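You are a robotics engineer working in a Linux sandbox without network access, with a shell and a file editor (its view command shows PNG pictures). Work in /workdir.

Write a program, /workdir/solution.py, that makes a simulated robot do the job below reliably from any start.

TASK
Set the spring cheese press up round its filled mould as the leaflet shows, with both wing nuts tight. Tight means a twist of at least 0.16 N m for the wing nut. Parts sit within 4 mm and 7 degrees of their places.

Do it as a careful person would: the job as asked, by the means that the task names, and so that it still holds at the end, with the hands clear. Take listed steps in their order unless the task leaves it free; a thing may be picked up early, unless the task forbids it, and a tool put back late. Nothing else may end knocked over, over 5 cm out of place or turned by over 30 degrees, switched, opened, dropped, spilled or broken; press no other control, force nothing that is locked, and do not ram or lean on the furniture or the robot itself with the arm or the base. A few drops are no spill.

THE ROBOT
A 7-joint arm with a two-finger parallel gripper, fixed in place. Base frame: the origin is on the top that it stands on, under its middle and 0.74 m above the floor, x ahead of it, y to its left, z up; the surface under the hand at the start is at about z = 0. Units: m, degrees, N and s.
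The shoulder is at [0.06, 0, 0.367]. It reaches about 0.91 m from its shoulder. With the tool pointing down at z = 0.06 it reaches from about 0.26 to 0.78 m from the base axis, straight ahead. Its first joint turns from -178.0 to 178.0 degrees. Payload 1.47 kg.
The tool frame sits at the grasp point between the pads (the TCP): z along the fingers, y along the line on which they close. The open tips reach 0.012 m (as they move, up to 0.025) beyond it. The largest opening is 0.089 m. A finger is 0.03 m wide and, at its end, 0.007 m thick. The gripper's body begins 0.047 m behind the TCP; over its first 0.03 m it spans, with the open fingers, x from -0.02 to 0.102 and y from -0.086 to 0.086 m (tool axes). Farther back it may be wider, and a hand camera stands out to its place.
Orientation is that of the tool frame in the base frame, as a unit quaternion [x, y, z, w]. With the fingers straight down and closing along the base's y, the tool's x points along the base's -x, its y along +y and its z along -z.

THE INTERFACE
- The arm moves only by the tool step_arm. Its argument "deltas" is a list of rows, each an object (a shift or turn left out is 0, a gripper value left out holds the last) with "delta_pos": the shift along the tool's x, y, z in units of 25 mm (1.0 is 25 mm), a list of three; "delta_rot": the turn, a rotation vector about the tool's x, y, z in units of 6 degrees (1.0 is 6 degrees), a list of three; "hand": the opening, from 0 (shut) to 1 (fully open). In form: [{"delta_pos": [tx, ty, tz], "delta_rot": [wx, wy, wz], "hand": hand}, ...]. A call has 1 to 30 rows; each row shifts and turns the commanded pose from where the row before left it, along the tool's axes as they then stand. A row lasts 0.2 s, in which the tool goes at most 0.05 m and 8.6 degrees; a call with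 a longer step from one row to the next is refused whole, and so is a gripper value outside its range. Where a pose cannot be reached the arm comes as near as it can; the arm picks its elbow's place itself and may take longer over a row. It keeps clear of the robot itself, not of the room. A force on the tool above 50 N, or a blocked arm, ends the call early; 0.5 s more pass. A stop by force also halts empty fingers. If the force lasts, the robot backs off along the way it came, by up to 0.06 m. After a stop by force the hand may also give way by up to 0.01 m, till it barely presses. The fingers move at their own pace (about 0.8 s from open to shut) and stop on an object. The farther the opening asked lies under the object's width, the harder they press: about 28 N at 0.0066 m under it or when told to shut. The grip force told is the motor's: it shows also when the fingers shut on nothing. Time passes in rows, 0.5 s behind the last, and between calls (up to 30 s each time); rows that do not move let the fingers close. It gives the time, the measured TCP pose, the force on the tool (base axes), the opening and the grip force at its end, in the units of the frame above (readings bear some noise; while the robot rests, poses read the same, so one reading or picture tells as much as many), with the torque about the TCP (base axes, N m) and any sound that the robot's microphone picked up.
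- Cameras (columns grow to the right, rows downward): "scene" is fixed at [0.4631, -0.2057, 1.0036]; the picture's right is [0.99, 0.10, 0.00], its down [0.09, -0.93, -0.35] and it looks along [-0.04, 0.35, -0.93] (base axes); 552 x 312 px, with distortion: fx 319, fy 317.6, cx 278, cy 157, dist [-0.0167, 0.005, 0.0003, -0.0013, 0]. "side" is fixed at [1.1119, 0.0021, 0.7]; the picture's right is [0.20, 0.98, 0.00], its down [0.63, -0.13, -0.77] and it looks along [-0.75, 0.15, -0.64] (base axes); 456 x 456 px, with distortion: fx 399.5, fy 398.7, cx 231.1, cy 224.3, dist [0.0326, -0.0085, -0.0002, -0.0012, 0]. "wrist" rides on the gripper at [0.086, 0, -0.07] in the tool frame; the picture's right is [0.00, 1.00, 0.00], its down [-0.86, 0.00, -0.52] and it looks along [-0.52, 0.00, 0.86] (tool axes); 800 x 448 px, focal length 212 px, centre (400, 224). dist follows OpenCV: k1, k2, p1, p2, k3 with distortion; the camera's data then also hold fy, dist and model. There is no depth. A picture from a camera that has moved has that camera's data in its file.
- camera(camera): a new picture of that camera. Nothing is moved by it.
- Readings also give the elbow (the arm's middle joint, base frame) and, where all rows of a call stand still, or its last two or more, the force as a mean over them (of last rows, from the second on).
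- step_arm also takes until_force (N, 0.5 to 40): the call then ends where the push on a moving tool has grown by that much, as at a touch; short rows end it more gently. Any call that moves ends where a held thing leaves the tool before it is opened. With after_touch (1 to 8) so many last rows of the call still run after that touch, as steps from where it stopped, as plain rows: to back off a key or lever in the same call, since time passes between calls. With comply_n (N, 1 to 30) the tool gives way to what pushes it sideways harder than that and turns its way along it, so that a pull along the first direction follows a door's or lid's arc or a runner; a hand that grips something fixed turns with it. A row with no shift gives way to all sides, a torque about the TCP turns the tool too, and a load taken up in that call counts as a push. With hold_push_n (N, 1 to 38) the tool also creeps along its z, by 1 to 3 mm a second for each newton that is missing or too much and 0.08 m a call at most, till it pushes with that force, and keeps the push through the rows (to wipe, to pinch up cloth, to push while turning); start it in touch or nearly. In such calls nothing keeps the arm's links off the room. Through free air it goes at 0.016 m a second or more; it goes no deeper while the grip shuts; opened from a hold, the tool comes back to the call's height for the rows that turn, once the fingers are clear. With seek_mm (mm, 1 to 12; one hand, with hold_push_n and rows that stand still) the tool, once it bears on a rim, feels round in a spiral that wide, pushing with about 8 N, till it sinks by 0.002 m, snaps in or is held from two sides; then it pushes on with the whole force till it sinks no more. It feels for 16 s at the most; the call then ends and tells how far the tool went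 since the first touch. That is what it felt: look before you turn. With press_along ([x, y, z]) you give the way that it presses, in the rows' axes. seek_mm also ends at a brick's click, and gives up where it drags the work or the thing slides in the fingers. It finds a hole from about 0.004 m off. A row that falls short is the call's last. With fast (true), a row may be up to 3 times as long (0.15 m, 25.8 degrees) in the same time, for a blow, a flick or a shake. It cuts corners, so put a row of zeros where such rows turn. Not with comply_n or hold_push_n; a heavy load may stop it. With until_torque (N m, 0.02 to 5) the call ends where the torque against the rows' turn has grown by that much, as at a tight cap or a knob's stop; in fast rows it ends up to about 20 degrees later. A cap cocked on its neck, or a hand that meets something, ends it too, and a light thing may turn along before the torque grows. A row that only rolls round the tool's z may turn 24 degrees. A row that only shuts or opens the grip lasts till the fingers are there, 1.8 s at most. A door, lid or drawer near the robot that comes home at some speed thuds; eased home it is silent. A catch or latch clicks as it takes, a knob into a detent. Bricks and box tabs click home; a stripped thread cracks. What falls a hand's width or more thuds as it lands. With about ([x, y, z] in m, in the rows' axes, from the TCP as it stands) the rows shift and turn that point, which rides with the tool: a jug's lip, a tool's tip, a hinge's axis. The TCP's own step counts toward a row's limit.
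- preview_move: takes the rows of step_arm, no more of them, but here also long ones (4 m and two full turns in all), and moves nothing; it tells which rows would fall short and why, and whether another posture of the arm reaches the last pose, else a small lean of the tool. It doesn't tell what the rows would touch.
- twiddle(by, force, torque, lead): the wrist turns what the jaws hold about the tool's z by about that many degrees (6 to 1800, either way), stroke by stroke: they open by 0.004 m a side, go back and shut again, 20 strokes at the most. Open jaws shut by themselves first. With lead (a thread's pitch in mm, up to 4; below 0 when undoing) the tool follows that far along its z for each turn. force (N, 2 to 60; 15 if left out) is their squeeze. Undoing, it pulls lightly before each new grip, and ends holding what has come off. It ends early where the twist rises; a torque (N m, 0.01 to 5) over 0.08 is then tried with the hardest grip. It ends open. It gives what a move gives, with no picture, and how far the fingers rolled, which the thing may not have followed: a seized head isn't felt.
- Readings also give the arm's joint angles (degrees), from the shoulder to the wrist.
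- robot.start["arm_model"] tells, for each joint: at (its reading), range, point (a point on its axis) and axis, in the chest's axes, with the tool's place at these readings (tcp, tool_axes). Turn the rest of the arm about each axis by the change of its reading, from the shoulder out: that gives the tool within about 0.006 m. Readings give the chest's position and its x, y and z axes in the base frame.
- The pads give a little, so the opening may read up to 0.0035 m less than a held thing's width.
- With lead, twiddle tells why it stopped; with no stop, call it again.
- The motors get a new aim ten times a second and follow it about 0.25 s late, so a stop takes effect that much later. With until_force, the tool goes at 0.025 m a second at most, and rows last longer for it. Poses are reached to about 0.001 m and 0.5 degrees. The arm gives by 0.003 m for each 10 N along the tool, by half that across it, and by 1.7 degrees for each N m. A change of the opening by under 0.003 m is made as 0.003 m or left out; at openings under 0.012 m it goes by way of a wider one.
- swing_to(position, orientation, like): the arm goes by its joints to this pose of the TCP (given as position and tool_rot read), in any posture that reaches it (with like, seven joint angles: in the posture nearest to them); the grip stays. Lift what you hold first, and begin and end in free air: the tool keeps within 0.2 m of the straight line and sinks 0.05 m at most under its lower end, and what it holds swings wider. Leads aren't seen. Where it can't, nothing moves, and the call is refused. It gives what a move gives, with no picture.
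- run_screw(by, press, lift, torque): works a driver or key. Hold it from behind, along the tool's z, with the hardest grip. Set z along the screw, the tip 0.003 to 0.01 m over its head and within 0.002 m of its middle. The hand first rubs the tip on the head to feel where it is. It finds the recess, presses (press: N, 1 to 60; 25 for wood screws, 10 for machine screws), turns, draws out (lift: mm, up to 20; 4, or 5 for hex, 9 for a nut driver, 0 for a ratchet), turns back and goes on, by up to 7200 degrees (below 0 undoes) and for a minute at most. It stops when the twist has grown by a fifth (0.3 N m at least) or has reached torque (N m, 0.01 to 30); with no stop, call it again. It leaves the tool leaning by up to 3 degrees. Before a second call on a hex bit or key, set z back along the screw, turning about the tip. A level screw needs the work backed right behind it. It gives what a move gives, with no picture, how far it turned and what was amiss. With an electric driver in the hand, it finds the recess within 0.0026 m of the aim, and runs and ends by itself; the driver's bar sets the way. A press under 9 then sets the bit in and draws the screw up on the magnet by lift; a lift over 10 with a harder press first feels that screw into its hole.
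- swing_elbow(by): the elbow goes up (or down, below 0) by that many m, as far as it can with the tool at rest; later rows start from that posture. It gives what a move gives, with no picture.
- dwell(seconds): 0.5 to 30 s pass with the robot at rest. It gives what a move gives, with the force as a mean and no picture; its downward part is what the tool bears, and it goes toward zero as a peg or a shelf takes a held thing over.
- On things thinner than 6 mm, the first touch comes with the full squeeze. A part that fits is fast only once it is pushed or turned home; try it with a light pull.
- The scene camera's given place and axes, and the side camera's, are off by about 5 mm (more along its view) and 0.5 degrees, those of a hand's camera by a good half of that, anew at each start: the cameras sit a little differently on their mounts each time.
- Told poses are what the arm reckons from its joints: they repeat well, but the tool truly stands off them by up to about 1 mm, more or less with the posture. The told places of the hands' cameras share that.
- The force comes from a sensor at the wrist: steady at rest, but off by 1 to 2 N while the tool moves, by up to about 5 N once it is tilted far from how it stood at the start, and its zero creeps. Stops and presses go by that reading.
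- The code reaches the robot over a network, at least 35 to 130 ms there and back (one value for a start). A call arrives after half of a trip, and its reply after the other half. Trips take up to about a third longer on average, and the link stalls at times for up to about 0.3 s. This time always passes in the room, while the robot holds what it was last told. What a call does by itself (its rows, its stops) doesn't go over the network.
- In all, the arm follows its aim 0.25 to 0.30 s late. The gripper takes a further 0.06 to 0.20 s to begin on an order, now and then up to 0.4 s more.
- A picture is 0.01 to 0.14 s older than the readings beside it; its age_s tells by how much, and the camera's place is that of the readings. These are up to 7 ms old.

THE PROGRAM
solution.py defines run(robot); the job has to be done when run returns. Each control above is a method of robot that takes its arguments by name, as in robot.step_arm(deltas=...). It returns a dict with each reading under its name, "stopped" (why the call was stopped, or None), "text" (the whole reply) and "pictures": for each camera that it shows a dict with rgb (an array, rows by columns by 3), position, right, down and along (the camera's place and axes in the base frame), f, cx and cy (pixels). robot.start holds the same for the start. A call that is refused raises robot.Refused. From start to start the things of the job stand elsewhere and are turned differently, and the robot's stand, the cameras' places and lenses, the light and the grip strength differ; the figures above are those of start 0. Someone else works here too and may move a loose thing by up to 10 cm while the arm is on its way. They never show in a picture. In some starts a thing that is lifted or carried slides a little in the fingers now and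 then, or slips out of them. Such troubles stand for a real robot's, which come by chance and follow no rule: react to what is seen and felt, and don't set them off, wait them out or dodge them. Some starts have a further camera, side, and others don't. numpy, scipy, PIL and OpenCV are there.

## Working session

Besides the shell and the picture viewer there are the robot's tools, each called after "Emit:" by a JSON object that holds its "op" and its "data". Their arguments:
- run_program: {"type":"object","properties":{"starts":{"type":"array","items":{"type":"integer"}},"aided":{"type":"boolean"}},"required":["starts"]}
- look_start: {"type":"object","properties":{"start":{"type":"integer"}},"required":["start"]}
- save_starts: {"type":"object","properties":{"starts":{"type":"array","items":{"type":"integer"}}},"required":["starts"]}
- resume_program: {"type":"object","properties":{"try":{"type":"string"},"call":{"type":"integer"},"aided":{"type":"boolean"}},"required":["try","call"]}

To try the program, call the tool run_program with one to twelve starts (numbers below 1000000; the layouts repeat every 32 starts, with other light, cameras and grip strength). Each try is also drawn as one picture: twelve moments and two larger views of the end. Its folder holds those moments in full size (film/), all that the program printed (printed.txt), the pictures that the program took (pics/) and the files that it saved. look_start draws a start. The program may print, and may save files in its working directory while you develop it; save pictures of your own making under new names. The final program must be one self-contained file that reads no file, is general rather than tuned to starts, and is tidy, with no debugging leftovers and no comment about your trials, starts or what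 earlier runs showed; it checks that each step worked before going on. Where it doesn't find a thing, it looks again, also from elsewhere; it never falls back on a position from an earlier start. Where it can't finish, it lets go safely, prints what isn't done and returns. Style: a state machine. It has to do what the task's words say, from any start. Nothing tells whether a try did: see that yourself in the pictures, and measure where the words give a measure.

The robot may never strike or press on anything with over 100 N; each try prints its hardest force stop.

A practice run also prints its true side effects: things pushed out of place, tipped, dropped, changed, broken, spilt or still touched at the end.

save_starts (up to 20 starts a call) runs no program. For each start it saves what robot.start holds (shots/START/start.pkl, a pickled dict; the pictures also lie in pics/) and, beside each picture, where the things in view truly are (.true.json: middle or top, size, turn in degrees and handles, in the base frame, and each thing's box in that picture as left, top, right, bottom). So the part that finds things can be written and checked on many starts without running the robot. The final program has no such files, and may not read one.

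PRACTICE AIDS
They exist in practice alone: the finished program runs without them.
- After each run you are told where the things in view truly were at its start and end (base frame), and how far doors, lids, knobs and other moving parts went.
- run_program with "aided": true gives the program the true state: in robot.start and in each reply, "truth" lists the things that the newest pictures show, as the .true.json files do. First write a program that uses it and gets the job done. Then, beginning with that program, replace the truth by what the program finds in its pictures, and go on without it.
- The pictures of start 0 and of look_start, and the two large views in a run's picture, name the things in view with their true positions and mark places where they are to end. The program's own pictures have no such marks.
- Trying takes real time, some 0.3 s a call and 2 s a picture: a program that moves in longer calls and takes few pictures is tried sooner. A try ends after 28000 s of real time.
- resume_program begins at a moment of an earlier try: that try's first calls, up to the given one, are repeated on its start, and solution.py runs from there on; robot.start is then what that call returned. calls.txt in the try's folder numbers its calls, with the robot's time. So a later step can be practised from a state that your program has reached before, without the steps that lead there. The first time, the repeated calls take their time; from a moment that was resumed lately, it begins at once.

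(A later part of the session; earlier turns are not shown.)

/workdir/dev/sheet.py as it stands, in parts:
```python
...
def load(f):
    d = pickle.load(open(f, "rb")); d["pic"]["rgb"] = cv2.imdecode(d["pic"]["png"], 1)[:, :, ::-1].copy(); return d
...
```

```bash
cd /workdir && cat src/c3_eyes.py
```

```text
# ---------------------------------------------------------------- finding things

def table_grid(views, reach, cell):
    """Points of the table, up to a reach beyond the places of the views."""
    places = np.array([view.camera.p[:2] for view in views])
    x, y = np.meshgrid(*(np.arange(low - reach, high + reach, cell) for low, high in zip(places.min(0), places.max(0))))
    return np.dstack([x, y, 0 * x])


def learn_table_colour(views, calibration):
    """The table is the large thing in view with the coolest colour."""
    warmth, light = np.array([view.warmth for view in views]), np.array([view.light for view in views])
    counts, levels = np.histogram(warmth[light > 3.7], np.arange(-0.5, 0.3, 0.01))
    counts = ndimage.gaussian_filter1d(counts.astype(float), 1.5)
    peaks = (counts == ndimage.maximum_filter1d(counts, 5)) & (counts > 0.15 * counts.max())
    calibration.warmth = levels[np.argmax(peaks)] + 0.005
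    calibration.light = np.median(light[np.abs(warmth - calibration.warmth) < 0.05])


def learn_mount(views, calibration):
    """Finds how the camera sits on its mount.

    The open fingers give its shift. Its turn is that by which the table's grain lies alike in all views."""
    told = views[0].told.inverse()(views[0].tool.p)
    seen = np.median([view.camera.inverse()(FingerFit(view).solve(2000).pose.p) for view in views], axis=0)

    def mount(turn):
        return Pose(told - rot(turn) @ seen, rot(turn))

    cell, turn = 1.5 * MM, np.zeros(3)
    calibration.mount = mount(turn)
    grid = table_grid(views, 0.35, cell)
    for pyramid in (1, 0):
        tops = []
        for view in views:
            pixels, eye = view.project(grid), view.camera.p
            table = cv2.erode((blur(view.warmth, 1.3) < calibration.warmth + 0.1).astype(np.float32), np.ones((5, 5)))
            good = ((sample(table, pixels) > 0.99) & (np.linalg.norm(grid - eye, axis=2) < 1.7 * eye[2])).astype(np.float32)
            light = sample(view.light, pixels) * good
            fine, coarse = (blur(light, sigma) / (blur(good, sigma) + 1e-4) for sigma in (1, 4))
            tops.append(((128 + 127 * np.tanh(15 * (fine - coarse) * good)).astype(np.uint8),
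                         cv2.erode(good.astype(np.uint8), np.ones((25, 25)))))
        matches = []
        for i, j in zip(*np.tril_indices(len(views), -1)):
            spots = cv2.goodFeaturesToTrack(tops[i][0], 60, 0.02, 15, mask=tops[i][1] & tops[j][1], blockSize=15)
            if spots is not None:
                others, found, _ = cv2.calcOpticalFlowPyrLK(tops[i][0], tops[j][0], spots, None, winSize=(31, 31), maxLevel=pyramid)
                matches.append([(view, view.project(grid[0, 0] + np.insert(cells[found > 0], 2, 0, axis=1) * cell))
                                for view, cells in ((views[i], spots), (views[j], others))])

        def misses(turn):
            calibration.mount = mount(turn)
            return np.concatenate([(a.on_table(in_a) - b.on_table(in_b))[:, :2].ravel() for (a, in_a), (b, in_b) in matches] + [turn * 0.1]) / MM

        turn = optimize.least_squares(misses, turn, loss="cauchy", f_scale=0.7, x_scale=MM).x
        calibration.mount = mount(turn)


class Chart:
    """The table from above, put together from several views."""
    CELL = 3 * MM

    def __init__(self, views):
        self.views, self.grid = views, table_grid(views, 0.65, self.CELL)
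        self.shown, self.bare = self.through(0)

    def through(self, height):
        """The cells that are in view at a height, and those through which the bare table is seen."""
        shown = self.weights(height, []) > 0
        return shown.any(0).astype(np.float32), (self.layers(height, View.bare) * shown).max(0)

    def layers(self, height, image_of):
        return np.array([sample(image_of(view), view.project(self.grid + UP * height)) for view in self.views])

    def weights(self, height, things):
        """How well each view shows each cell."""
        slants = np.array([np.linalg.norm(self.grid - view.camera.p, axis=2) / view.camera.p[2] for view in self.views])
        return (self.layers(height, lambda view: view.open_table(things)) > 0.9) * ramp(slants, 2.6, 1.3)

    def gaps(self, solids):
        return np.array([gaps(solids, row) for row in self.grid])

    def peaks(self, scores, count, span):
        rows, columns = np.nonzero((scores == ndimage.maximum_filter(scores, span)) & (scores > 0))
        order = np.argsort(-scores[rows, columns])[:count]
        return list(zip(rows[order], columns[order]))

    def footprints(self, kind, solids):
        """Likely poses of a large part, with their scores: the table is covered under it and bare round it."""
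        size = np.arange(-90, 91) * self.CELL
        cells = np.dstack([*np.meshgrid(size, size), np.zeros((len(size), len(size)))])
        bare = np.maximum(self.bare, self.through({LEAFLET: 0, FOLLOWER: SHOULDER}.get(kind, kind.height - 2 * MM))[1])
        covered = self.shown * (1 - bare)

        def share(image, zone):
            return cv2.filter2D(image, -1, zone / zone.sum(), borderType=cv2.BORDER_CONSTANT)

        best, yaws = np.zeros((2, *bare.shape))
        for yaw in [0] if kind.is_round else range(0, 360 if kind is LEAFLET else 180, 4):
            gap = gaps(Part(kind, Pose(np.zeros(3), spin(yaw))).solids()[:1], cells - UP)
            inside, band = (gap < -2 * MM) & (gap > -0.04), (gap > 4 * MM) & (gap < 0.016)
            if kind is LEAFLET:    # only its front and one of its corners need show
                depth, along = cells @ level(yaw + 90) + kind.width / 2, cells @ level(yaw)
                corners = [share(bare, band & (depth > 0) & (depth < 0.04) & (side * along > 0)) *
                           share(covered, inside & (depth < 0.04) & (side * along > kind.length / 2 - 0.03)) for side in (-1, 1)]
                scores = (share(covered, inside & (depth < 0.04)) * share(bare, band & (depth < 0)) * np.maximum(*corners)) ** 2
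            else:
                scores = share(covered, inside) * share(bare, band)
            best, yaws = np.maximum(best, scores), np.where(scores > best, yaw, yaws)
        best *= self.gaps(solids) > 0.01
        return [(best[cell], [resting(kind, self.grid[cell], tipped(yaws[cell], lean)) for lean in kind.leans])
                for cell in self.peaks(best, 6, 21)]

    def cue(self, kind, view):
        """Where a view shows a spot like a small part: brass for a nut, dark for a collar, sparkling for a spring."""
        dark = ramp(surroundings(view.light) - view.light, 0.15, 0.5)
        grey = ramp(view.warmth - surroundings(view.warmth), 0.03, 0.14)
        return blur(view.likeness(kind) * {NUT: 1, COLLAR: dark, SPRING: grey * (1 - dark)}[kind], 1)

    def spots(self, kind, solids, things):
        """Likely places of a small part, with their scores and the poses that it may have there."""
        height = min(kind.height, kind.width) / 2
        weights = self.weights(height, things)
        cue = (self.layers(height, lambda view: self.cue(kind, view)) * weights).sum(0) / (weights.sum(0) + 0.5)
        scores = 1.7 * (blur(cue, 1.5) - blur(cue, 6)) * (blur(self.bare, 10) > 0.5) * (self.gaps(solids) > 4 * MM)
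        return [(scores[cell], ways_to_rest(kind, self.grid[cell])) for cell in self.peaks(scores, 6, 9)]


class Eyes:
    """Finds the parts in pictures and notes their poses in the world."""
    LEAST_MERIT = {BASE: 0.3, LEAFLET: 0.14, DISH: 0.18, MOULD: 0.28, FOLLOWER: 0.28, BAR: 0.35, SPRING: 0.14, COLLAR: 0.25, NUT: 0.25}
    LEAST_QUALITY = {BASE: 0.17, DISH: 0.27, MOULD: 0.27, FOLLOWER: 0.25, BAR: 0.5, SPRING: 0.17, COLLAR: 0.2, NUT: 0.17}
    LEAST_ON_PRESS = (0.4, 0.27)    # for the large parts, and for those on a rod

    def __init__(self, arm, world):
        self.arm, self.world, self.calibration = arm, world, Calibration()
        self.strictness = 1.0    # is lowered while the search goes badly

    def look(self):
        return View(self.arm.picture(), self.arm.pose, self.arm.width, self.calibration)

    def placed(self, but=()):
        return [part for part in self.world.known() + [self.world.leaflet] if part.pose is not None and part not in but]

    def things(self, but=()):
        return [(part.pose, SHAPES[part.kind]) for part in self.placed(but)]

    def fit(self, part, prior, views, shift, turn, lift=0.3 * MM, tries=600):
        """Fits a resting part that may be off its prior pose by a shift, a turn round the upright, and a lift."""
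        turn = 0 if part.kind.is_round and prior.lean < 20 else turn
        lean = np.degrees(lift / max(part.kind.length, 0.06))
        frame = Pose(prior(UP * part.kind.height / 2))
        return best_fit(part.kind, prior, frame, (shift, shift, lift, lean, lean, turn), views, self.things([part]), tries)

    def candidates(self, part, chart):
        """Poses that a part may have on the table, the likeliest first."""
        others = self.placed([part] + self.world.steps * (part is self.world.base))
        solids = [STAND_PLATE] + self.world.backdrop() + [solid for other in others for solid in other.solids()]
        large = part.kind.width > 0.025
        found = []
        for score, priors in chart.footprints(part.kind, solids) if large else chart.spots(part.kind, solids, self.things()):
            fits = [self.fit(part, prior, chart.views, *((8 * MM, 3) if large else (4 * MM, 15))) for prior in priors]
            fit = max(fits, key=lambda fit: fit.quality)
            found.append((score * fit.quality, fit.pose))
        trace("  CANDIDATES", part.kind.name, [round(float(merit), 2) for merit, _ in found])
        least = self.LEAST_MERIT[part.kind] * self.strictness
        return [pose for merit, pose in sorted(found, key=lambda entry: -entry[0]) if merit > least]

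    def get_bearings(self, views):
        """Learns the camera and finds the base and the leaflet. Returns the chart of the views."""
        learn_table_colour(views, self.calibration)
        learn_mount(views, self.calibration)
        trace("  MOUNT", self.calibration.mount.p * 1e3, np.degrees(rotvec(self.calibration.mount.R)), self.calibration.warmth, self.calibration.light)
        world, chart = self.world, Chart(views)
        for part in (world.base, world.leaflet):
            for pose in self.candidates(part, chart)[:1]:
                turned = part.kind is BASE and part.pose is not None and abs(wrap(pose.yaw - part.pose.yaw)) > 90
                world.place(part, pose @ Pose(np.zeros(3), spin(180 * turned)))
        return chart

    def search(self, views):
        """Finds the loose parts, the large ones first, and the bare spots between them."""
        world = self.world
        loose = [part for part in world.steps if not part.fitted]
        for part in loose:
            part.pose = None
        chart = self.get_bearings(views)
        for kind in (BAR, FOLLOWER, DISH, MOULD, NUT, COLLAR, SPRING):
            parts = [part for part in loose if part.kind is kind]
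            poses = self.candidates(parts[0], chart) if parts else []
            for part in reversed(parts):    # if one of a pair is missing, it is the one that was last in the hand
                part.pose = poses[0] if poses else None
                poses = [pose for pose in poses if apart(Part(kind, pose).middle, part.middle) > 0.014]
        known = chart.gaps([STAND_PLATE] + [solid for part in self.placed() for solid in part.solids()]) < 0.03
        margin = ndimage.distance_transform_edt((blur(chart.bare, 2) > 0.5) | known) * chart.CELL
        spots = np.dstack([chart.grid, margin])[::10, ::10].reshape(-1, 4)
        world.bare_spots = spots[spots[:, 3] > 0.05]
        trace("  FOUND", world)

    def accept(self, part, fit, least=None):
        """Notes a fit's pose if the fit is good, and says whether it is."""
        trace("  FIT", part.kind.name, fit)
        good = fit.quality > (least or self.LEAST_QUALITY[part.kind])
        if good:
            self.world.place(part, fit.pose)
        return good

    def find_on_press(self, part, priors, views):
        """Whether a part is seen near one of the given poses."""
        fits = [self.fit(part, prior, views, 4 * MM, 15, 3 * MM) for prior in priors]
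        return self.accept(part, max(fits, key=lambda fit: fit.quality), self.LEAST_ON_PRESS[bool(part.rod)])

    def find(self, part, view):
        """Fits a part close to where it is believed to be; a small one may have tipped over."""
        kind = part.kind
        shift, turn = {BASE: (2 * MM, 1), BAR: (5 * MM, 4)}.get(kind, (5 * MM, 10))
        if part.on_table:
            fit = self.fit(part, part.at_rest(), [view], shift, turn, tries=2000)
            if part.rod and fit.quality < 0.45:
                others = [self.fit(part, prior, [view], shift, 15) for prior in ways_to_rest(kind, part.middle)]
                fit = max([fit] + [other for other in others if other.quality > 1.25 * fit.quality], key=lambda fit: fit.quality)
        else:
            fit = self.fit(part, part.pose, [view], shift, turn, 2 * MM, 2000)
        if not self.accept(part, fit):
            raise Setback(f"the {kind.name} is not where it was")

    def in_hand(self, part, hold, view):
        """The held part's pose in the tool frame; it may have slid down or turned a little between the pads."""
        frame = Pose(view.tool(UP * 0.015), spin(heading(np.cross(UP, view.tool.R[:, 1]))))
        spread = (1.5 * MM, 0.7 * MM, 3 * MM, 1.5, 2, 1)
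        if part.kind is DISH:
            spread = (2.5 * MM, 2.5 * MM, 3 * MM, 2, 2, 3)
        if part.rod:
            spread = (0.4 * MM, 0.5 * MM, 2 * MM, 0.5, 1, 8 if part.kind is NUT else 0)
        fit = best_fit(part.kind, view.tool @ hold, frame, spread, [view], self.things([part]), 2000)
        trace("  HAND", part.kind.name, fit)
        if fit.quality > self.LEAST_QUALITY[part.kind]:
            hold = view.tool.inverse() @ fit.pose
        view.in_the_way.append((view.tool @ hold, SHAPES[part.kind]))
        return hold

    def on_seat(self, part, view):
        """Whether a part is seen in its place in the press."""
        height = part.pose.p[2] if part.kind is NUT else part.kind.seat
        part.pose = Pose(self.world.seat(part).p * FLAT + UP * height, spin(part.pose.yaw))
        self.find(self.world.base, view)
        prior = Pose(self.world.seat(part).p * FLAT + UP * height, part.pose.R)
        fit = self.fit(part, prior, [view], 0.6 * MM if part.rod else 2.5 * MM, 20 if part.kind is NUT else 1, 2 * MM, 2000)
        return self.accept(part, fit, self.LEAST_ON_PRESS[bool(part.rod)]) and self.world.seated(part)
```

```bash
cd /workdir && cat src/d_job.py
```

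```text
# ---------------------------------------------------------------- the job

TIGHT = 0.23              # N m, with a margin over the twist that is asked
FIRST_TURN = 120          # degrees, with which a nut takes the thread
STROKE_OPENING = 0.056    # clears the wings
LOOKOUT = 0.33            # a height at which the hand is above everything on the table
# Turn from the base's azimuth, reach, roll and tilt of the hand.
VIEWPOINTS = ((-35, 0.36, -60, 0), (-30, 0.43, 0, 31), (0, 0.46, 0, 31), (30, 0.43, 0, 31), (35, 0.36, 60, 0))


class Job:
    """The state machine. Each state is a method that returns the next state, or None at the end."""
    MOST_SETBACKS = 8        # in one step
    MOST_STATES = 500
    MOST_GRASPS = 8

    def __init__(self, robot):
        self.robot, self.world, self.arm = robot, World(), Arm(robot)
        self.planner, self.eyes = Planner(self.arm.kin, self.world), Eyes(self.arm, self.world)
        self.part = None      # the part being worked on
        self.hold = None      # its pose in the tool frame while it is held
        self.grasp = None     # how it is taken
        self.then = None      # the state that follows the grasp
        self.fitting = None   # how it is put in
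        self.setbacks = self.grasps = self.surveys = 0

    def run(self):
        state, steps = self.look_round, itertools.count()
        while state is not None and self.setbacks < self.MOST_SETBACKS + 3:
            if self.setbacks >= self.MOST_SETBACKS or next(steps) > self.MOST_STATES:
                state = self.finish
            try:
                trace("STATE", state.__name__, self.part and self.part.kind.name)
                state = state()
            except (Setback, self.robot.Refused, ValueError, cv2.error) as trouble:
                trace("SETBACK", trouble)
                print(f"{state.__name__}: {trouble}")
                self.count_setbacks(self.setbacks + 1)
                state = self.recover
        undone = [f"{part.kind.name} not fitted" for part in self.world.steps if not part.fitted] + \
            ["wing nut not tight" for nut in self.world.nuts if not nut.tight]
        print("Not done: " + ", ".join(undone) if undone else "The press is set up, and both wing nuts are tight.")

    def count_setbacks(self, count):
        """With each setback in a step, fainter sightings and other ways are given a turn."""
        self.setbacks, self.planner.variety, self.eyes.strictness = count, count / 2, 0.9 ** count

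    # ------------------------------------------------------------ going places

    def travel(self, goal, q):
        """Takes the hand, with what it holds, to a pose in free air."""
        arm = self.arm
        balls, but = np.vstack([finger_balls(arm.width), PALM_BALLS]), []
        if self.hold is not None:
            points = self.hold(self.part.kind.hull())
            balls, but = np.vstack([balls, np.c_[points, np.zeros(len(points))]]), [self.part]
        (rise, fall), postures = self.planner.route(arm.q, q, balls, but)
        if rise > MM and not arm.shift(UP * rise) and self.hold is not None:
            self.check_hold()
        for posture in postures[:-1]:
            arm.swing(posture)
        arm.swing(postures[-1], goal.shifted(UP * fall))
        if fall > MM:
            self.go(goal)

    def go(self, goal, pace=0.03, **options):
        if not self.arm.move(goal, pace, **options):
            raise Setback(self.arm.stopped or "the hand did not get there")

    def go_above(self, option):
        self.travel(option.pose.shifted(UP * option.rise), option.above)

    def look_from(self, options):
        """A list with the view from the best of the options; it is empty if none of them is within reach."""
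        option = self.planner.best(options)
        if option is None:
            return []
        self.go_above(option)
        return [self.eyes.look()]

    # ------------------------------------------------------------ holding

    def squeezed(self):
        """The opening that is asked of the jaws for a firm grip."""
        return max(0.0, self.grasp.width - 0.012)

    def holding(self):
        return self.hold is not None and self.arm.width > self.squeezed() + 2.5 * MM

    def check_hold(self):
        if not self.holding() or abs(self.arm.width - self.grasp.width) > 4 * MM:
            raise Setback(f"the {self.part.kind.name} has slipped")

    def let_go(self, opening, rise, slide_out=0.0):
        self.part.pose, self.hold = self.arm.pose @ self.hold, None
        self.arm.set_jaws(opening)
        if slide_out:
            self.arm.shift(-self.arm.aim.R[:, 2] * slide_out, 4 * MM)
        self.arm.shift(UP * rise)

    def best_fitting(self, hold):
        part, seat = self.part, self.world.seat(self.part)
        options = self.planner.placings(part, hold, seat, (0, 180) if part.kind is BAR else range(0, 360, 15))
        if part.kind is NUT:    # the wrist alone has to start the thread
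            options = [option for option in options
                       if option.pose.lean > 165 and wrap(self.arm.kin.azimuth(seat.p) - option.pose.yaw) < 155 - FIRST_TURN]
        for option in options:
            option.cost = 2 * abs(option.pose.R[:, 1] @ seat.R[:, 1]) if part.rod else 0
        nested = [other for other in self.world.steps if other.kind is MOULD and part.kind is FOLLOWER]
        return self.planner.best(options, but=[part] + nested)

    def best_setting_down(self, attitudes):
        """Where and how to put the held part on a bare spot of the table, in one of the given (axes, cost)."""
        kind, world, kin = self.part.kind, self.world, self.arm.kin
        spots, margins = world.bare_spots[:, :3], world.bare_spots[:, 3]
        room = np.minimum(world.room(np.c_[spots, 0 * margins][:, None], [self.part]), margins) - kind.length / 2
        costs = [abs(apart(spot, kin.shoulder) - 0.52) / 0.05 + apart(spot, world.base.pose.p) / 0.1 for spot in spots] + \
            np.maximum(0, 0.14 - room) / 0.02
        good = [index for index in np.argsort(costs) if room[index] > 0.02 and kin.azimuth(spots[index]) < LAST_AZIMUTH]
        options = [Option(resting(kind, spots[index], spin(yaw) @ R) @ self.hold.inverse(),
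                          min(self.grasp.width + 0.012, FULL_OPENING), costs[index] + cost)
                   for index in good[:12] for R, cost in attitudes for yaw in range(0, 360, 30)]
        return self.planner.best(options, but=[self.part])

    def set_down(self, attitudes, slide_out=0.0):
        option = self.best_setting_down(attitudes) or self.grasp    # else it goes back to where it was taken
        self.go_above(option)
        self.go(option.pose.shifted(UP * 0.025))
        self.arm.move(option.pose.shifted(-UP * MM), 2 * MM, until_force=3)
        self.let_go(option.opening, option.rise, slide_out)

    def over_seat(self, height):
        """The tool pose, headed as it is now, that holds the part upright over its seat at a height."""
        seat, now = self.world.seat(self.part), self.arm.aim @ self.hold
        yaw = now.yaw + wrap(seat.yaw - now.yaw, 180) if self.part.kind is BAR else now.yaw
        return Pose(seat.p * FLAT + UP * height, spin(yaw)) @ self.hold.inverse()

    def held_height(self):
        return (self.arm.pose @ self.hold).p[2]

    # ------------------------------------------------------------ states: finding

    def look_round(self):
        """Finds the base and the leaflet, from above everything and close to the robot."""
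        arm, kin, world = self.arm, self.arm.kin, self.world
        arm.set_jaws(FULL_OPENING)
        arm.shift(UP * max(0, LOOKOUT - arm.pose.p[2]))
        views, start = [self.eyes.look()], kin.azimuth(arm.pose.p)
        middle, roll = np.clip(start, -25, 25) + (0, 15, -15)[self.setbacks % 3], np.copysign(155, arm.q[6])
        for turn in (-45, 0, 45)[::1 if start < middle else -1]:
            pose = Pose(kin.around(middle + turn, 0.38, LOOKOUT), down(middle + turn - roll))
            q = kin.solve(pose)
            if q is not None:
                arm.swing(q, pose)
                views.append(self.eyes.look())
        self.eyes.get_bearings(views)
        trace("  FOUND", world)
        for part in (world.base, world.leaflet):
            if part.pose is None:
                raise Setback(f"the {part.kind.name} is not in sight")
        return self.survey

    def survey(self):
        """Looks over the table from several places round the base, other ones each time."""
        arm, kin = self.arm, self.arm.kin
        arm.set_jaws(FULL_OPENING)
        views, middle = [self.eyes.look()], kin.azimuth(self.world.base.pose.p)
        aside = (0, 1, -1)[self.surveys % 3]
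        self.surveys += 1
        for turn, reach, roll, tilt in VIEWPOINTS[::1 if kin.azimuth(arm.pose.p) < middle else -1]:
            azimuth = min(middle + turn + 12 * aside, LAST_AZIMUTH)
            pose = Pose(kin.around(azimuth, reach, 0.31), down(azimuth + roll + 25 * aside, tilt))
            views += self.look_from([Option(pose, FULL_OPENING, rise=0)])
        self.eyes.search(views)
        return self.choose

    def choose(self):
        """Takes up the first step of the leaflet that is not done."""
        world = self.world
        todo = [part for part in world.steps if not part.fitted]
        if not todo:
            return self.tighten
        self.part = todo[0]
        if any(part.pose is None for part in todo) and self.surveys < 3:
            return self.survey
        if self.part.pose is None:
            raise Setback(f"the {self.part.kind.name} is not in sight")
        return self.plan

    # ------------------------------------------------------------ states: fetching

    def plan(self):
        """Chooses the grasp: one that fits the part, else one that stands it up, else one that moves it somewhere better."""
        part, planner = self.part, self.planner
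        self.grasps += 1
        if self.grasps > self.MOST_GRASPS:
            self.grasps = 0
            raise Setback(f"the {part.kind.name} cannot be taken the right way")
        if part.upright:
            self.then = self.carry
            self.grasp = planner.best(planner.grasps(part), part,
                                      suits=lambda option: self.best_fitting(option.pose.inverse() @ part.pose))
        else:
            self.then = self.stand_up
            self.grasp = planner.best(planner.righting_grasps(part), part)
        if self.grasp is None:
            self.then = self.relocate
            self.grasp = planner.best(planner.grasps(part), part)
        if self.grasp is None:
            raise Setback(f"there is no room to take the {part.kind.name}")
        return self.pick

    def pick(self):
        arm, part, grasp = self.arm, self.part, self.grasp
        arm.set_jaws(grasp.opening)
        self.go_above(grasp)
        pose = grasp.pose
        for rise in (max(0.03, part.kind.height - part.kind.tips_at + 0.012), 0):
            before = part.pose
            self.eyes.find(part, self.eyes.look())
            turn = 0 if part.kind.is_round and part.upright else wrap(part.pose.yaw - before.yaw)
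            if apart(before.p, part.pose.p) > 8 * MM or abs(turn) > 12 or abs(before.lean - part.pose.lean) > 30:
                return self.plan
            pose = pose.turned(spin(turn), before.p).shifted((part.pose.p - before.p) * FLAT)
            self.go(pose.shifted(UP * rise), until_force=8)
        arm.set_jaws(self.squeezed())
        if abs(arm.width - grasp.width) > min(4 * MM, grasp.width / 2):
            arm.set_jaws(grasp.opening)
            raise Setback(f"the jaws missed the {part.kind.name}")
        self.hold = arm.pose.inverse() @ part.pose
        if part.on_table:
            part.at_press = None
        self.go(arm.aim.shifted(UP * 0.025), 0.015)
        overhang = 0.02 - gaps([STAND_PLATE], part.pose(part.kind.hull())).min()
        if overhang > 0:
            self.go(arm.aim.shifted(level(heading(part.pose.p - [*STAND_PLATE[:2], 0])) * 1.4 * overhang))
        self.check_hold()
        return self.then

    def relocate(self):
        self.set_down([(self.part.pose.R, 0)])
        self.eyes.find(self.part, self.eyes.look())
        return self.plan

    def stand_up(self):
        """Tips the lying part most of the way onto its underside; its weight does the rest."""
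        part = self.part
        leans = (90,) if part.pose.lean > 105 else {BAR: (40, 45), SPRING: (0, 5, 10), NUT: (15, 20, 25)}[part.kind]
        self.set_down([(tipped(part.pose.yaw, lean), lean / 3) for lean in leans], 0.02 * (part.kind is BAR))
        if part.pose.lean < 60:
            part.pose = Pose(part.pose.p * FLAT, spin(part.pose.yaw))
        self.eyes.find(part, self.eyes.look())
        return self.plan

    def carry(self):
        self.fitting = self.best_fitting(self.hold)
        if self.fitting is None:
            raise Setback(f"there is no room to fit the {self.part.kind.name}")
        self.go_above(self.fitting)
        return self.align

    # ------------------------------------------------------------ states: fitting

    def align(self):
        """Sees the base and the held part in one picture, and brings the part over its seat."""
        base = self.world.base
        for height in (0.015, 0.004):
            self.check_hold()
            view, before = self.eyes.look(), base.pose
            self.hold = self.eyes.in_hand(self.part, self.hold, view)
            self.eyes.find(base, view)
            if apart(before.p, base.pose.p) > 8 * MM or abs(wrap(base.pose.yaw - before.yaw)) > 5:
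                return self.carry
            if (self.arm.pose @ self.hold).lean > 20:
                raise Setback(f"the {self.part.kind.name} has turned in the fingers")
            self.go(self.over_seat(self.part.kind.mouth + height), until_force=8)
            self.part.at_press = self.arm.pose @ self.hold
        return self.enter

    def enter(self):
        """Lowers the held part through the mouth of its seat, feeling round for the way in if it catches."""
        arm, kind = self.arm, self.part.kind
        inside = max(kind.mouth - 6 * MM, kind.seat)
        ahead = heading(np.cross(UP, arm.pose.R[:, 1]))
        probes = [(0, 0)] + [(radius, angle) for radius, count in ((1.3, 6), (2.6, 10), (3.9, 14)) for angle in np.arange(count) * 360 / count]
        for radius, angle in sorted(probes, key=lambda probe: probe[0] * (2 - abs(level(probe[1])[0]))):
            self.check_hold()
            aside = level(ahead + angle) * radius * MM
            arm.move(self.over_seat(kind.mouth + 3 * MM).shifted(aside))
            arm.move(self.over_seat(inside - MM).shifted(aside), MM, until_force=7)
            trace("LOWER", radius, angle, (arm.pose @ self.hold).p, arm.force)
            if self.held_height() < inside + 2 * MM:
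                return self.start_thread if kind is NUT else self.lower
            arm.shift(UP * 4 * MM)
        raise Setback(f"the {kind.name} does not go in")

    def lower(self):
        """Takes the part down to its seat and lets go; on the rods it may slide the rest of the way."""
        arm, seat = self.arm, self.part.kind.seat
        for _ in range(3):
            if self.held_height() > seat + 8 * MM:
                arm.shift(UP * (seat + 6 * MM - self.held_height()), 5 * MM, until_force=10)
            if seat + 2 * MM < self.held_height() < seat + 8 * MM:
                arm.shift(UP * (seat - MM - self.held_height()), 1.5 * MM, until_force=4)
        self.let_go(self.fitting.opening, self.fitting.rise)
        return self.check_fit

    def start_thread(self):
        self.arm.twist(FIRST_TURN, (self.arm.pose @ self.hold).p, pace=12, hold_push_n=4)
        self.let_go(STROKE_OPENING, 0.04)
        return self.check_fit

    def check_fit(self):
        self.part.at_press = self.part.pose
        return self.note_fit if self.eyes.on_seat(self.part, self.eyes.look()) else self.inspect

    def inspect(self):
        """Looks for the part on the press, from several sides. If it is there but not in its place, it is taken again."""
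        part, seat, views = self.part, self.world.seat(self.part), []
        self.arm.set_jaws(FULL_OPENING)
        for side in self.planner.random.uniform(0, 120) + np.array([0, 120, 240]):
            part.pose = part.at_press
            poses = [(Pose(seat.p * FLAT + UP * (ROD_TOP + 0.045), down(side + turn, tilt)), (abs(turn) + abs(tilt)) / 20)
                     for turn in (0, -30, 30) for tilt in (0, -20, 20)]
            for view in self.look_from([Option(pose, FULL_OPENING, cost, rise=0) for pose, cost in poses]):
                if self.eyes.on_seat(part, view):
                    return self.note_fit
                views.append(view)
        if views and self.eyes.find_on_press(part, [part.at_press, seat], views):
            return self.note_fit if self.world.seated(part) else self.plan
        return self.survey

    def note_fit(self):
        self.part.fitted, self.grasps = True, 0
        self.count_setbacks(0)
        return self.choose

    # ------------------------------------------------------------ states: tightening

    def tighten(self):
        """Runs the nuts down by turns, so that the cross bar stays level."""
        loose = [nut for nut in self.world.nuts if not nut.tight]
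        if not loose:
            return self.finish
        self.part = min(loose, key=lambda nut: nut.turned)
        if self.part.turned > 20 * 360:
            raise Setback("the wing nut does not get tight")
        return self.run_down

    def run_down(self):
        """Turns a nut by its boss, about half a turn at a stroke, till it meets the collar."""
        arm, nut = self.arm, self.part
        azimuth = arm.kin.azimuth(self.world.seat(nut).p)

        def grip(yaw):
            height = nut.pose.p[2] + 4 * MM + tip_reach(NUT.width)
            return Pose(self.world.seat(nut).p * FLAT + UP * height, down(yaw + wrap(nut.pose.yaw - yaw, 180)))

        option = Option(grip(azimuth + 45), STROKE_OPENING, rise=0.04)
        if self.planner.posture(option) == np.inf:
            raise Setback("the wing nut is out of reach")
        arm.set_jaws(STROKE_OPENING)
        self.go_above(option)
        nut.at_press = nut.pose
        if not self.eyes.on_seat(nut, self.eyes.look()):
            nut.pose = nut.at_press
            if self.setbacks > 1:
                nut.fitted = False
                raise Setback("the wing nut is not seen on its rod")
        self.go(grip(option.pose.yaw), until_force=6)
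        axis = arm.aim.p * FLAT
        for stroke in range(4):
            if stroke:
                arm.twist(-180, axis)
            arm.set_jaws(0)
            if abs(arm.width - NUT.width) > 3 * MM:
                arm.set_jaws(STROKE_OPENING)
                raise Setback("the jaws missed the wing nut")
            start = wrap(arm.aim.yaw - azimuth)
            free = arm.twist(start + 90, axis, pace=12, until_torque=0.1)
            nut.tight = not free and self.snug(axis)
            turned = start - wrap(arm.pose.yaw - azimuth)
            trace("STROKE", nut.rod, arm.torque, arm.force, arm.width, nut.tight, round(turned))
            nut.pose, nut.turned = Pose(nut.pose.p - UP * PITCH * turned / 360, spin(arm.pose.yaw)), nut.turned + turned
            axis = axis + arm.force * FLAT * 0.03 * MM
            arm.set_jaws(STROKE_OPENING)
            if not free:
                break
        arm.shift(UP * 0.04)
        return self.tighten

    def snug(self, axis):
        """Turns on in small steps, in which the pads come to bear on the wings. Returns whether the nut is tight."""
        for _ in range(22):
            self.arm.twist(2.5, axis)
            trace("SNUG", self.arm.torque, self.arm.force, self.arm.width)
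            if self.arm.torque[2] > TIGHT:
                return True
        return False

    # ------------------------------------------------------------ states: trouble and the end

    def get_clear(self):
        """Lifts the hand off whatever it is at."""
        arm = self.arm
        arm.rest()
        if not self.holding():
            self.hold = None
        top = ROD_TOP if gaps(self.world.base.solids(), arm.pose.p) < 0.25 else 0.08
        arm.aim = arm.pose
        arm.shift(UP * np.clip(top + 0.07 - arm.pose.p[2], 0, 0.25), 0.015)

    def recover(self):
        if self.world.base.pose is not None:
            self.get_clear()
        if self.hold is not None:
            if self.setbacks == 1 and self.then == self.carry:
                return self.carry
            self.set_down([(self.part.pose.R, 0)])
            self.part.at_press = None
        if self.world.base.pose is None or self.world.leaflet.pose is None:
            return self.look_round
        lost_at_press = self.part and self.part.at_press and not self.part.fitted
        return self.inspect if lost_at_press else self.survey

    def finish(self):
        """Leaves the hand empty and clear of the press."""
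        if self.world.base.pose is not None:
            self.get_clear()
        if self.hold is not None:
            self.set_down([(self.part.pose.R, 0)])
        self.arm.shift(UP * max(0, 0.32 - self.arm.pose.p[2]))


def run(robot):
    Job(robot).run()
```

```bash
cd /workdir && ls runs/025_start137 | head -80 | tr '\n' ' '; cat > dev/track.py <<'EOF'
import sys,glob,pickle,numpy as np
run=sys.argv[1]; names=sys.argv[2:]
last={}
for f in sorted(glob.glob(f'runs/{run}/p*.pkl')):
    d=pickle.load(open(f,'rb'))
    for t in d['truth']:
        if any(n in t['name'] for n in names):
            k=t['name']; v=(tuple(np.round(t['centre'],4)),t['yaw'],t['tilt'])
            if last.get(k)!=v: print(f[-8:],d['tag'],k,v); last[k]=v
EOF
python3 dev/track.py 025_start137 leaflet base
```

```text
calls.txt film film.png log.txt p001.pkl p002.pkl p003.pkl p004.pkl p005.pkl p006.pkl p007.pkl p008.pkl p009.pkl p010.pkl p011.pkl p012.pkl p013.pkl p014.pkl p015.pkl p016.pkl p017.pkl p018.pkl p019.pkl p020.pkl p021.pkl p022.pkl p023.pkl p024.pkl p025.pkl p026.pkl p027.pkl p028.pkl p029.pkl p030.pkl p031.pkl p032.pkl p033.pkl p034.pkl p035.pkl p036.pkl p037.pkl p038.pkl p039.pkl p040.pkl p041.pkl p042.pkl p043.pkl p044.pkl p045.pkl p046.pkl p047.pkl p048.pkl p049.pkl p050.pkl p051.pkl p052.pkl p053.pkl p054.pkl p055.pkl p056.pkl p057.pkl p058.pkl p059.pkl p060.pkl p061.pkl p062.pkl p063.pkl p064.pkl p065.pkl p066.pkl p067.pkl p068.pkl p069.pkl p070.pkl p071.pkl p072.pkl p073.pkl pics printed.txt solution.py p001.pkl look_round None press base ((np.float64(0.338), np.float64(-0.095), np.float64(0.096)), -39.0, 0)
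p001.pkl look_round None cheese press leaflet ((np.float64(0.514), np.float64(0.075), np.float64(0.133)), -45.0, 0)
p002.pkl look_round None cheese press leaflet ((np.float64(0.514), np.float64(0.078), np.float64(0.133)), -45.0, 0)
p070.pkl run_down wing nut press base ((np.float64(0.34), np.float64(-0.094), np.float64(0.096)), -38.0, 0)
p071.pkl run_down wing nut press base ((np.float64(0.339), np.float64(-0.094), np.float64(0.096)), -39.0, 0)
p072.pkl run_down wing nut press base ((np.float64(0.34), np.float64(-0.093), np.float64(0.096)), -38.0, 0)
p073.pkl run_down wing nut press base ((np.float64(0.34), np.float64(-0.093), np.float64(0.096)), -39.0, 0)
```

```bash
cd /workdir && head -60 runs/025_start137/log.txt | cut -c1-250; head -20 runs/025_start137/calls.txt | cut -c1-250
```

```text
STATE look_round None
  0.9 set_jaws p [ 0.5344 -0.0166  0.2512] e [ 0.  -0.1  0. ] [0. 0. 0.] F [ 0.2  0.2 -0.1] T [-0.02  0.02  0.  ] w 0.0888 [ -78   44   88  119  -48   68 -148]   
  2.1 follow p [ 0.534  -0.0175  0.3303] e [-0.4 -1.   0.3] [ 0.  -0.1 -0.1] F [-0.1 -0.4 -0.2] T [ 0.04 -0.02  0.  ] w 0.0888 [ -82   41   98  113  -42   78 -151]   
KEYS ['stopped', 'text', 'taken', 'truth', 'pictures'] ['position', 'right', 'down', 'along', 'f', 'cx', 'cy', 'age_s', 'rgb']
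  PIC 1 
  7.4 swing p [0.3385 0.259  0.3301] e [0.1 0.4 0.1] [-0.1 -0.2  0. ] F [-0.2  0.1 -0.3] T [-0.01 -0.03 -0.01] w 0.0888 [  43  -17    0  134    0   63 -155]   
  PIC 2 
  10.2 swing p [ 0.4403 -0.0133  0.3297] e [ 0.6  0.7 -0.3] [0.2 0.2 0. ] F [0.  0.  0.1] T [0.   0.02 0.  ] w 0.0888 [  -3  -17    0  134    0   63 -155]   
  PIC 3 
  12.2 swing p [ 0.3182 -0.2778  0.3297] e [-0.5  0.7 -0.3] [ 0.2  0.  -0.1] F [-0.1  0.1  0.2] T [-0.01 -0.02  0.01] w 0.0888 [ -45  -17   -2  134   -1   63 -154]   
  PIC 4 
  MOUNT [ 0.3352 -0.7678 -5.0639] [-0.0321 -0.0846 -0.164 ] -0.09499999999999964 4.820097
  CANDIDATES base [0.45, 0.01, 0.02, 0.02, 0.0, 0.0]
  CANDIDATES leaflet [0.23, 0.05, 0.01, 0.02, 0.01, 0.01]
  FOUND 
    base err [-0.4 -0.1 -0.1] yaw -0.6 lean 0/0
    leaflet err [ 3.1 -4.9 -0. ] yaw -1.8 lean 0/0
    drip dish NONE
    mould NONE
    follower NONE
    cross bar NONE
    spring NONE
    spring NONE
    collar NONE
    collar NONE
    wing nut NONE
    wing nut NONE
STATE survey None
  23.7 set_jaws p [ 0.3186 -0.2785  0.3294] e [-0.1 -0.  -0.6] [0.  0.  0.1] F [-0.3  0.   0.3] T [ 0.   -0.05  0.  ] w 0.0888 [ -45  -17   -2  134   -1   63 -154]   
  PIC 5 
  29.0 swing p [ 0.272  -0.2911  0.3097] e [-0.1 -0.1 -0.3] [0.  0.  0.1] F [0.5 0.5 0.1] T [-0.07  0.09  0.  ] w 0.0888 [-54 -20   0 140   0  60  60]   
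  PIC 6 
  31.3 swing p [ 0.3426 -0.3242  0.3098] e [-0.1 -0.1 -0.2] [ 0.1 -0.2  0.1] F [-0.3  0.1 -0.1] T [-0.03 -0.06 -0.01] w 0.0888 [-48 -23  -1 156  -1  16   0]   
  PIC 7 
  33.8 swing p [ 0.4943 -0.1496  0.31  ] e [-0.9 -0.5  0. ] [-0.1 -0.  -0.2] F [-0.6 -0.1  0.2] T [ 0.   -0.08  0.02] w 0.0888 [-19 -17   0 150   0  15   0]   
  PIC 8 
  35.6 swing p [0.481  0.0819 0.3105] e [-1.  -0.8  0.5] [-0.1 -0.2 -0.1] F [-0.7 -0.1  0.6] T [ 0.   -0.06  0.01] w 0.0888 [ 11 -24   0 156   0  16   0]   
  PIC 9 
  38.6 swing p [0.4054 0.0992 0.3095] e [-0.5 -0.5 -0.5] [-0.3 -0.1 -0.1] F [0.  0.1 0.2] T [-0.01  0.    0.01] w 0.0888 [ 17 -20  -1 140   0  60 -60]   
  PIC 10 
  MOUNT [ 0.0994 -0.1797 -4.4945] [-0.0579  0.0054 -0.195 ] -0.09499999999999964 4.7645836
  CANDIDATES base [0.5, 0.03, 0.0, 0.02, 0.05, 0.08]
  CANDIDATES leaflet [0.26, 0.02, 0.03, 0.01, 0.0, 0.01]
  CANDIDATES cross bar [0.64, 0.01, 0.14, 0.15, 0.11, 0.14]
  CANDIDATES follower [0.62, 0.02, 0.08, 0.0, 0.16, 0.0]
  CANDIDATES drip dish [0.47, 0.21, 0.11, 0.03, 0.0, 0.0]
  CANDIDATES mould [0.46, 0.09, 0.11, 0.06, 0.01, 0.0]
  CANDIDATES wing nut [0.49, 0.45, 0.06, 0.05, 0.06, 0.06]
  CANDIDATES collar [0.68, 0.62, 0.14, 0.14, 0.15, 0.11]
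  CANDIDATES spring [0.36, 0.37, 0.01, 0.02, 0.05, 0.01]
  FOUND 
    base err [ 0.5  0.1 -0.1] yaw -0.5 lean 0/0
    leaflet err [ 1.3 -1.2  0.2] yaw -0.3 lean 0/0
    drip dish err [ 0.7  0.1 -0. ] yaw 0.0 lean 0/0
    mould err [1.4 1.2 0. ] yaw 0.0 lean 0/0
    follower err [ 0.7 -0.3 -0.1] yaw 0.0 lean 0/0
    cross bar err [ 0.5  0.7 -0.1] yaw 0.0 lean 0/0
    spring err [0.9 0.1 0.1] yaw 0.0 lean 0/0
    spring err [0.2 0.5 0. ] yaw 0.0 lean 0/0
    collar err [ 0.9  0.5 -0.5] yaw 0.0 lean 0/0
1 0.9 s step_arm
2 2.1 s step_arm
3 2.3 s camera
4 4.1 s swing_to
5 5.8 s swing_to
6 7.4 s swing_to
7 7.6 s camera
8 10.2 s swing_to
9 10.3 s camera
10 12.2 s swing_to
11 12.3 s camera
12 23.7 s step_arm
13 23.9 s camera
14 29.0 s swing_to
15 29.2 s camera
16 31.3 s swing_to
17 31.4 s camera
18 33.8 s swing_to
19 33.9 s camera
20 35.6 s swing_to
```

```bash
cd /workdir && cat dev/sheet.py; python3 dev/sheet.py 025_start137 2 mid 1 2 3 4; ls runs/025_start137/pics | head
```

```text
import sys, pickle, cv2, numpy as np, glob
def load(f):
    d = pickle.load(open(f, "rb")); d["pic"]["rgb"] = cv2.imdecode(d["pic"]["png"], 1)[:, :, ::-1].copy(); return d
def sheet(ims, cols, out="/tmp/sheet.png"):
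    h = max(i.shape[0] for i in ims); w = max(i.shape[1] for i in ims)
    ims = [cv2.copyMakeBorder(i, 0, h - i.shape[0] + 2, 0, w - i.shape[1] + 2, cv2.BORDER_CONSTANT) for i in ims]
    while len(ims) % cols: ims.append(np.zeros_like(ims[0]))
    cv2.imwrite(out, np.vstack([np.hstack(ims[i:i + cols]) for i in range(0, len(ims), cols)])[:, :, ::-1])
if __name__ == "__main__":
    run, cols, mode = sys.argv[1], int(sys.argv[2]), sys.argv[3]
    ims = []
    for n in sys.argv[4:]:
        d = load(f"/workdir/runs/{run}/p{int(n):03d}.pkl"); im = d["pic"]["rgb"]
        if mode == "mid": im = im[60:400, 230:570].copy()
        if mode == "zoom": im = cv2.resize(im[130:350, 290:510], None, fx=2, fy=2, interpolation=cv2.INTER_CUBIC)
        cv2.putText(im, f"{n} {d['tag']}", (4, 14), 0, 0.45, (255, 0, 0), 1); ims.append(im)
    sheet(ims, cols)
000_scene.json
000_scene.png
000_side.json
000_side.png
000_wrist.json
000_wrist.png
003_wrist.json
003_wrist.png
008_wrist.json
008_wrist.png
```

```bash
cd /workdir && cat dev/h.py | head -60; ls shots | tr '\n' ' '
```

```text
import sys, glob, pickle, time, json, os; sys.path.insert(0, "/workdir/dev")
src = "".join(open(f"/workdir/src/{n}.py").read() for n in ("a_geo", "b_arm", "c1_shapes", "c2_view", "c3_eyes"))
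exec(compile(src, "src", "exec"))
x = open("/workdir/src/x_debug.py").read(); exec(x[x.index("_NAMES = "):x.index("_job_init")])
from sheet import load, sheet
np.set_printoptions(precision=2, suppress=True, linewidth=200)
def trace(*a): pass
KINDS = {k.name: k for k in SHAPES}
def pic(run, n, mount):
    d = load(f"/workdir/runs/{run}/p{n:03d}.pkl"); v = View(d["pic"], Pose(*d["belief"]["tool"]), d["width"], mount); v.rgb = d["pic"]["rgb"]; v.d = d; v.n = n
    return v
def mount_of(run):
    f = f"/workdir/dev/mount_{run}.npy"
    if not os.path.exists(f):
        m = Calibration(); V = [pic(run, n, m) for n in range(1, 7)]; learn_table_colour(V, m); learn_mount(V, m); np.save(f, np.r_[m.mount.p, rotvec(m.mount.R), m.warmth, m.light])
    a = np.load(f); return Calibration(Pose(a[:3], rot(a[3:6])), a[6], a[7])
def world_of(v):
    w = World(); P = [w.base, w.leaflet] + w.steps; b = v.d["belief"]
    for p, (pose, fitted) in zip(P, b["parts"]): p.pose, p.fitted = pose and Pose(*pose), fitted
    return w, (P[b["part"]] if b["part"] is not None else None), b["hold"] and Pose(*b["hold"])
def overlay(v, items, things=(), zoom=3, half=75, at=None):
    c = v.project(at if at is not None else items[0][1](UP * items[0][0].height / 2)); x0, y0 = int(np.clip(c[0] - half, 0, 800 - 2 * half)), int(np.clip(c[1] - half, 0, 448 - 2 * half))
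    im = cv2.resize(v.rgb[y0:y0 + 2 * half, x0:x0 + 2 * half], None, fx=zoom, fy=zoom, interpolation=cv2.INTER_CUBIC)
    for kind, pose, *col in items:
        for u in v.project(pose(v.edges(kind, pose, [t for t in things if t[1] is not SHAPES[kind] or np.linalg.norm(t[0].p - pose.p) > 0.02])[:, 0])):
            cv2.circle(im, tuple(np.round(((u - [x0, y0] + 0.5) * zoom - 0.5) * 16).astype(int)), 14, col[0] if col else (255, 0, 0), -1, cv2.LINE_AA, 4)
    return im
RUNS = ["016_start1", "016_start6", "016_start10"] + [f"018_start{s}" for s in (2, 3, 5, 7, 8, 9, 12, 21)]
def truths(V):
    seen = []
    for v in V:
        for t in v.d["truth"]: seen[:] = [o for o in seen if not (o["name"] == t["name"] and apart(o["centre"], t["centre"]) < 0.01)] + [t]
    return [(k, true_pose(k, t)) for k in SHAPES for t in seen if t["name"] == _NAMES[k.name]]
def err(kind, a, b):
    mid = UP * kind.height / 2
    return np.r_[(a(mid) - b(mid)) * 1e3, 0 if kind.is_round else wrap(a.yaw - b.yaw, 180), np.degrees(np.arccos(np.clip(a.R[:, 2] @ b.R[:, 2], -1, 1)))]
0 1 10 11 12 13 14 15 16 17 18 19 2 20 21 22 23 24 25 26 27 28 29 3 30 31 4 5 6 7 8 9 
```

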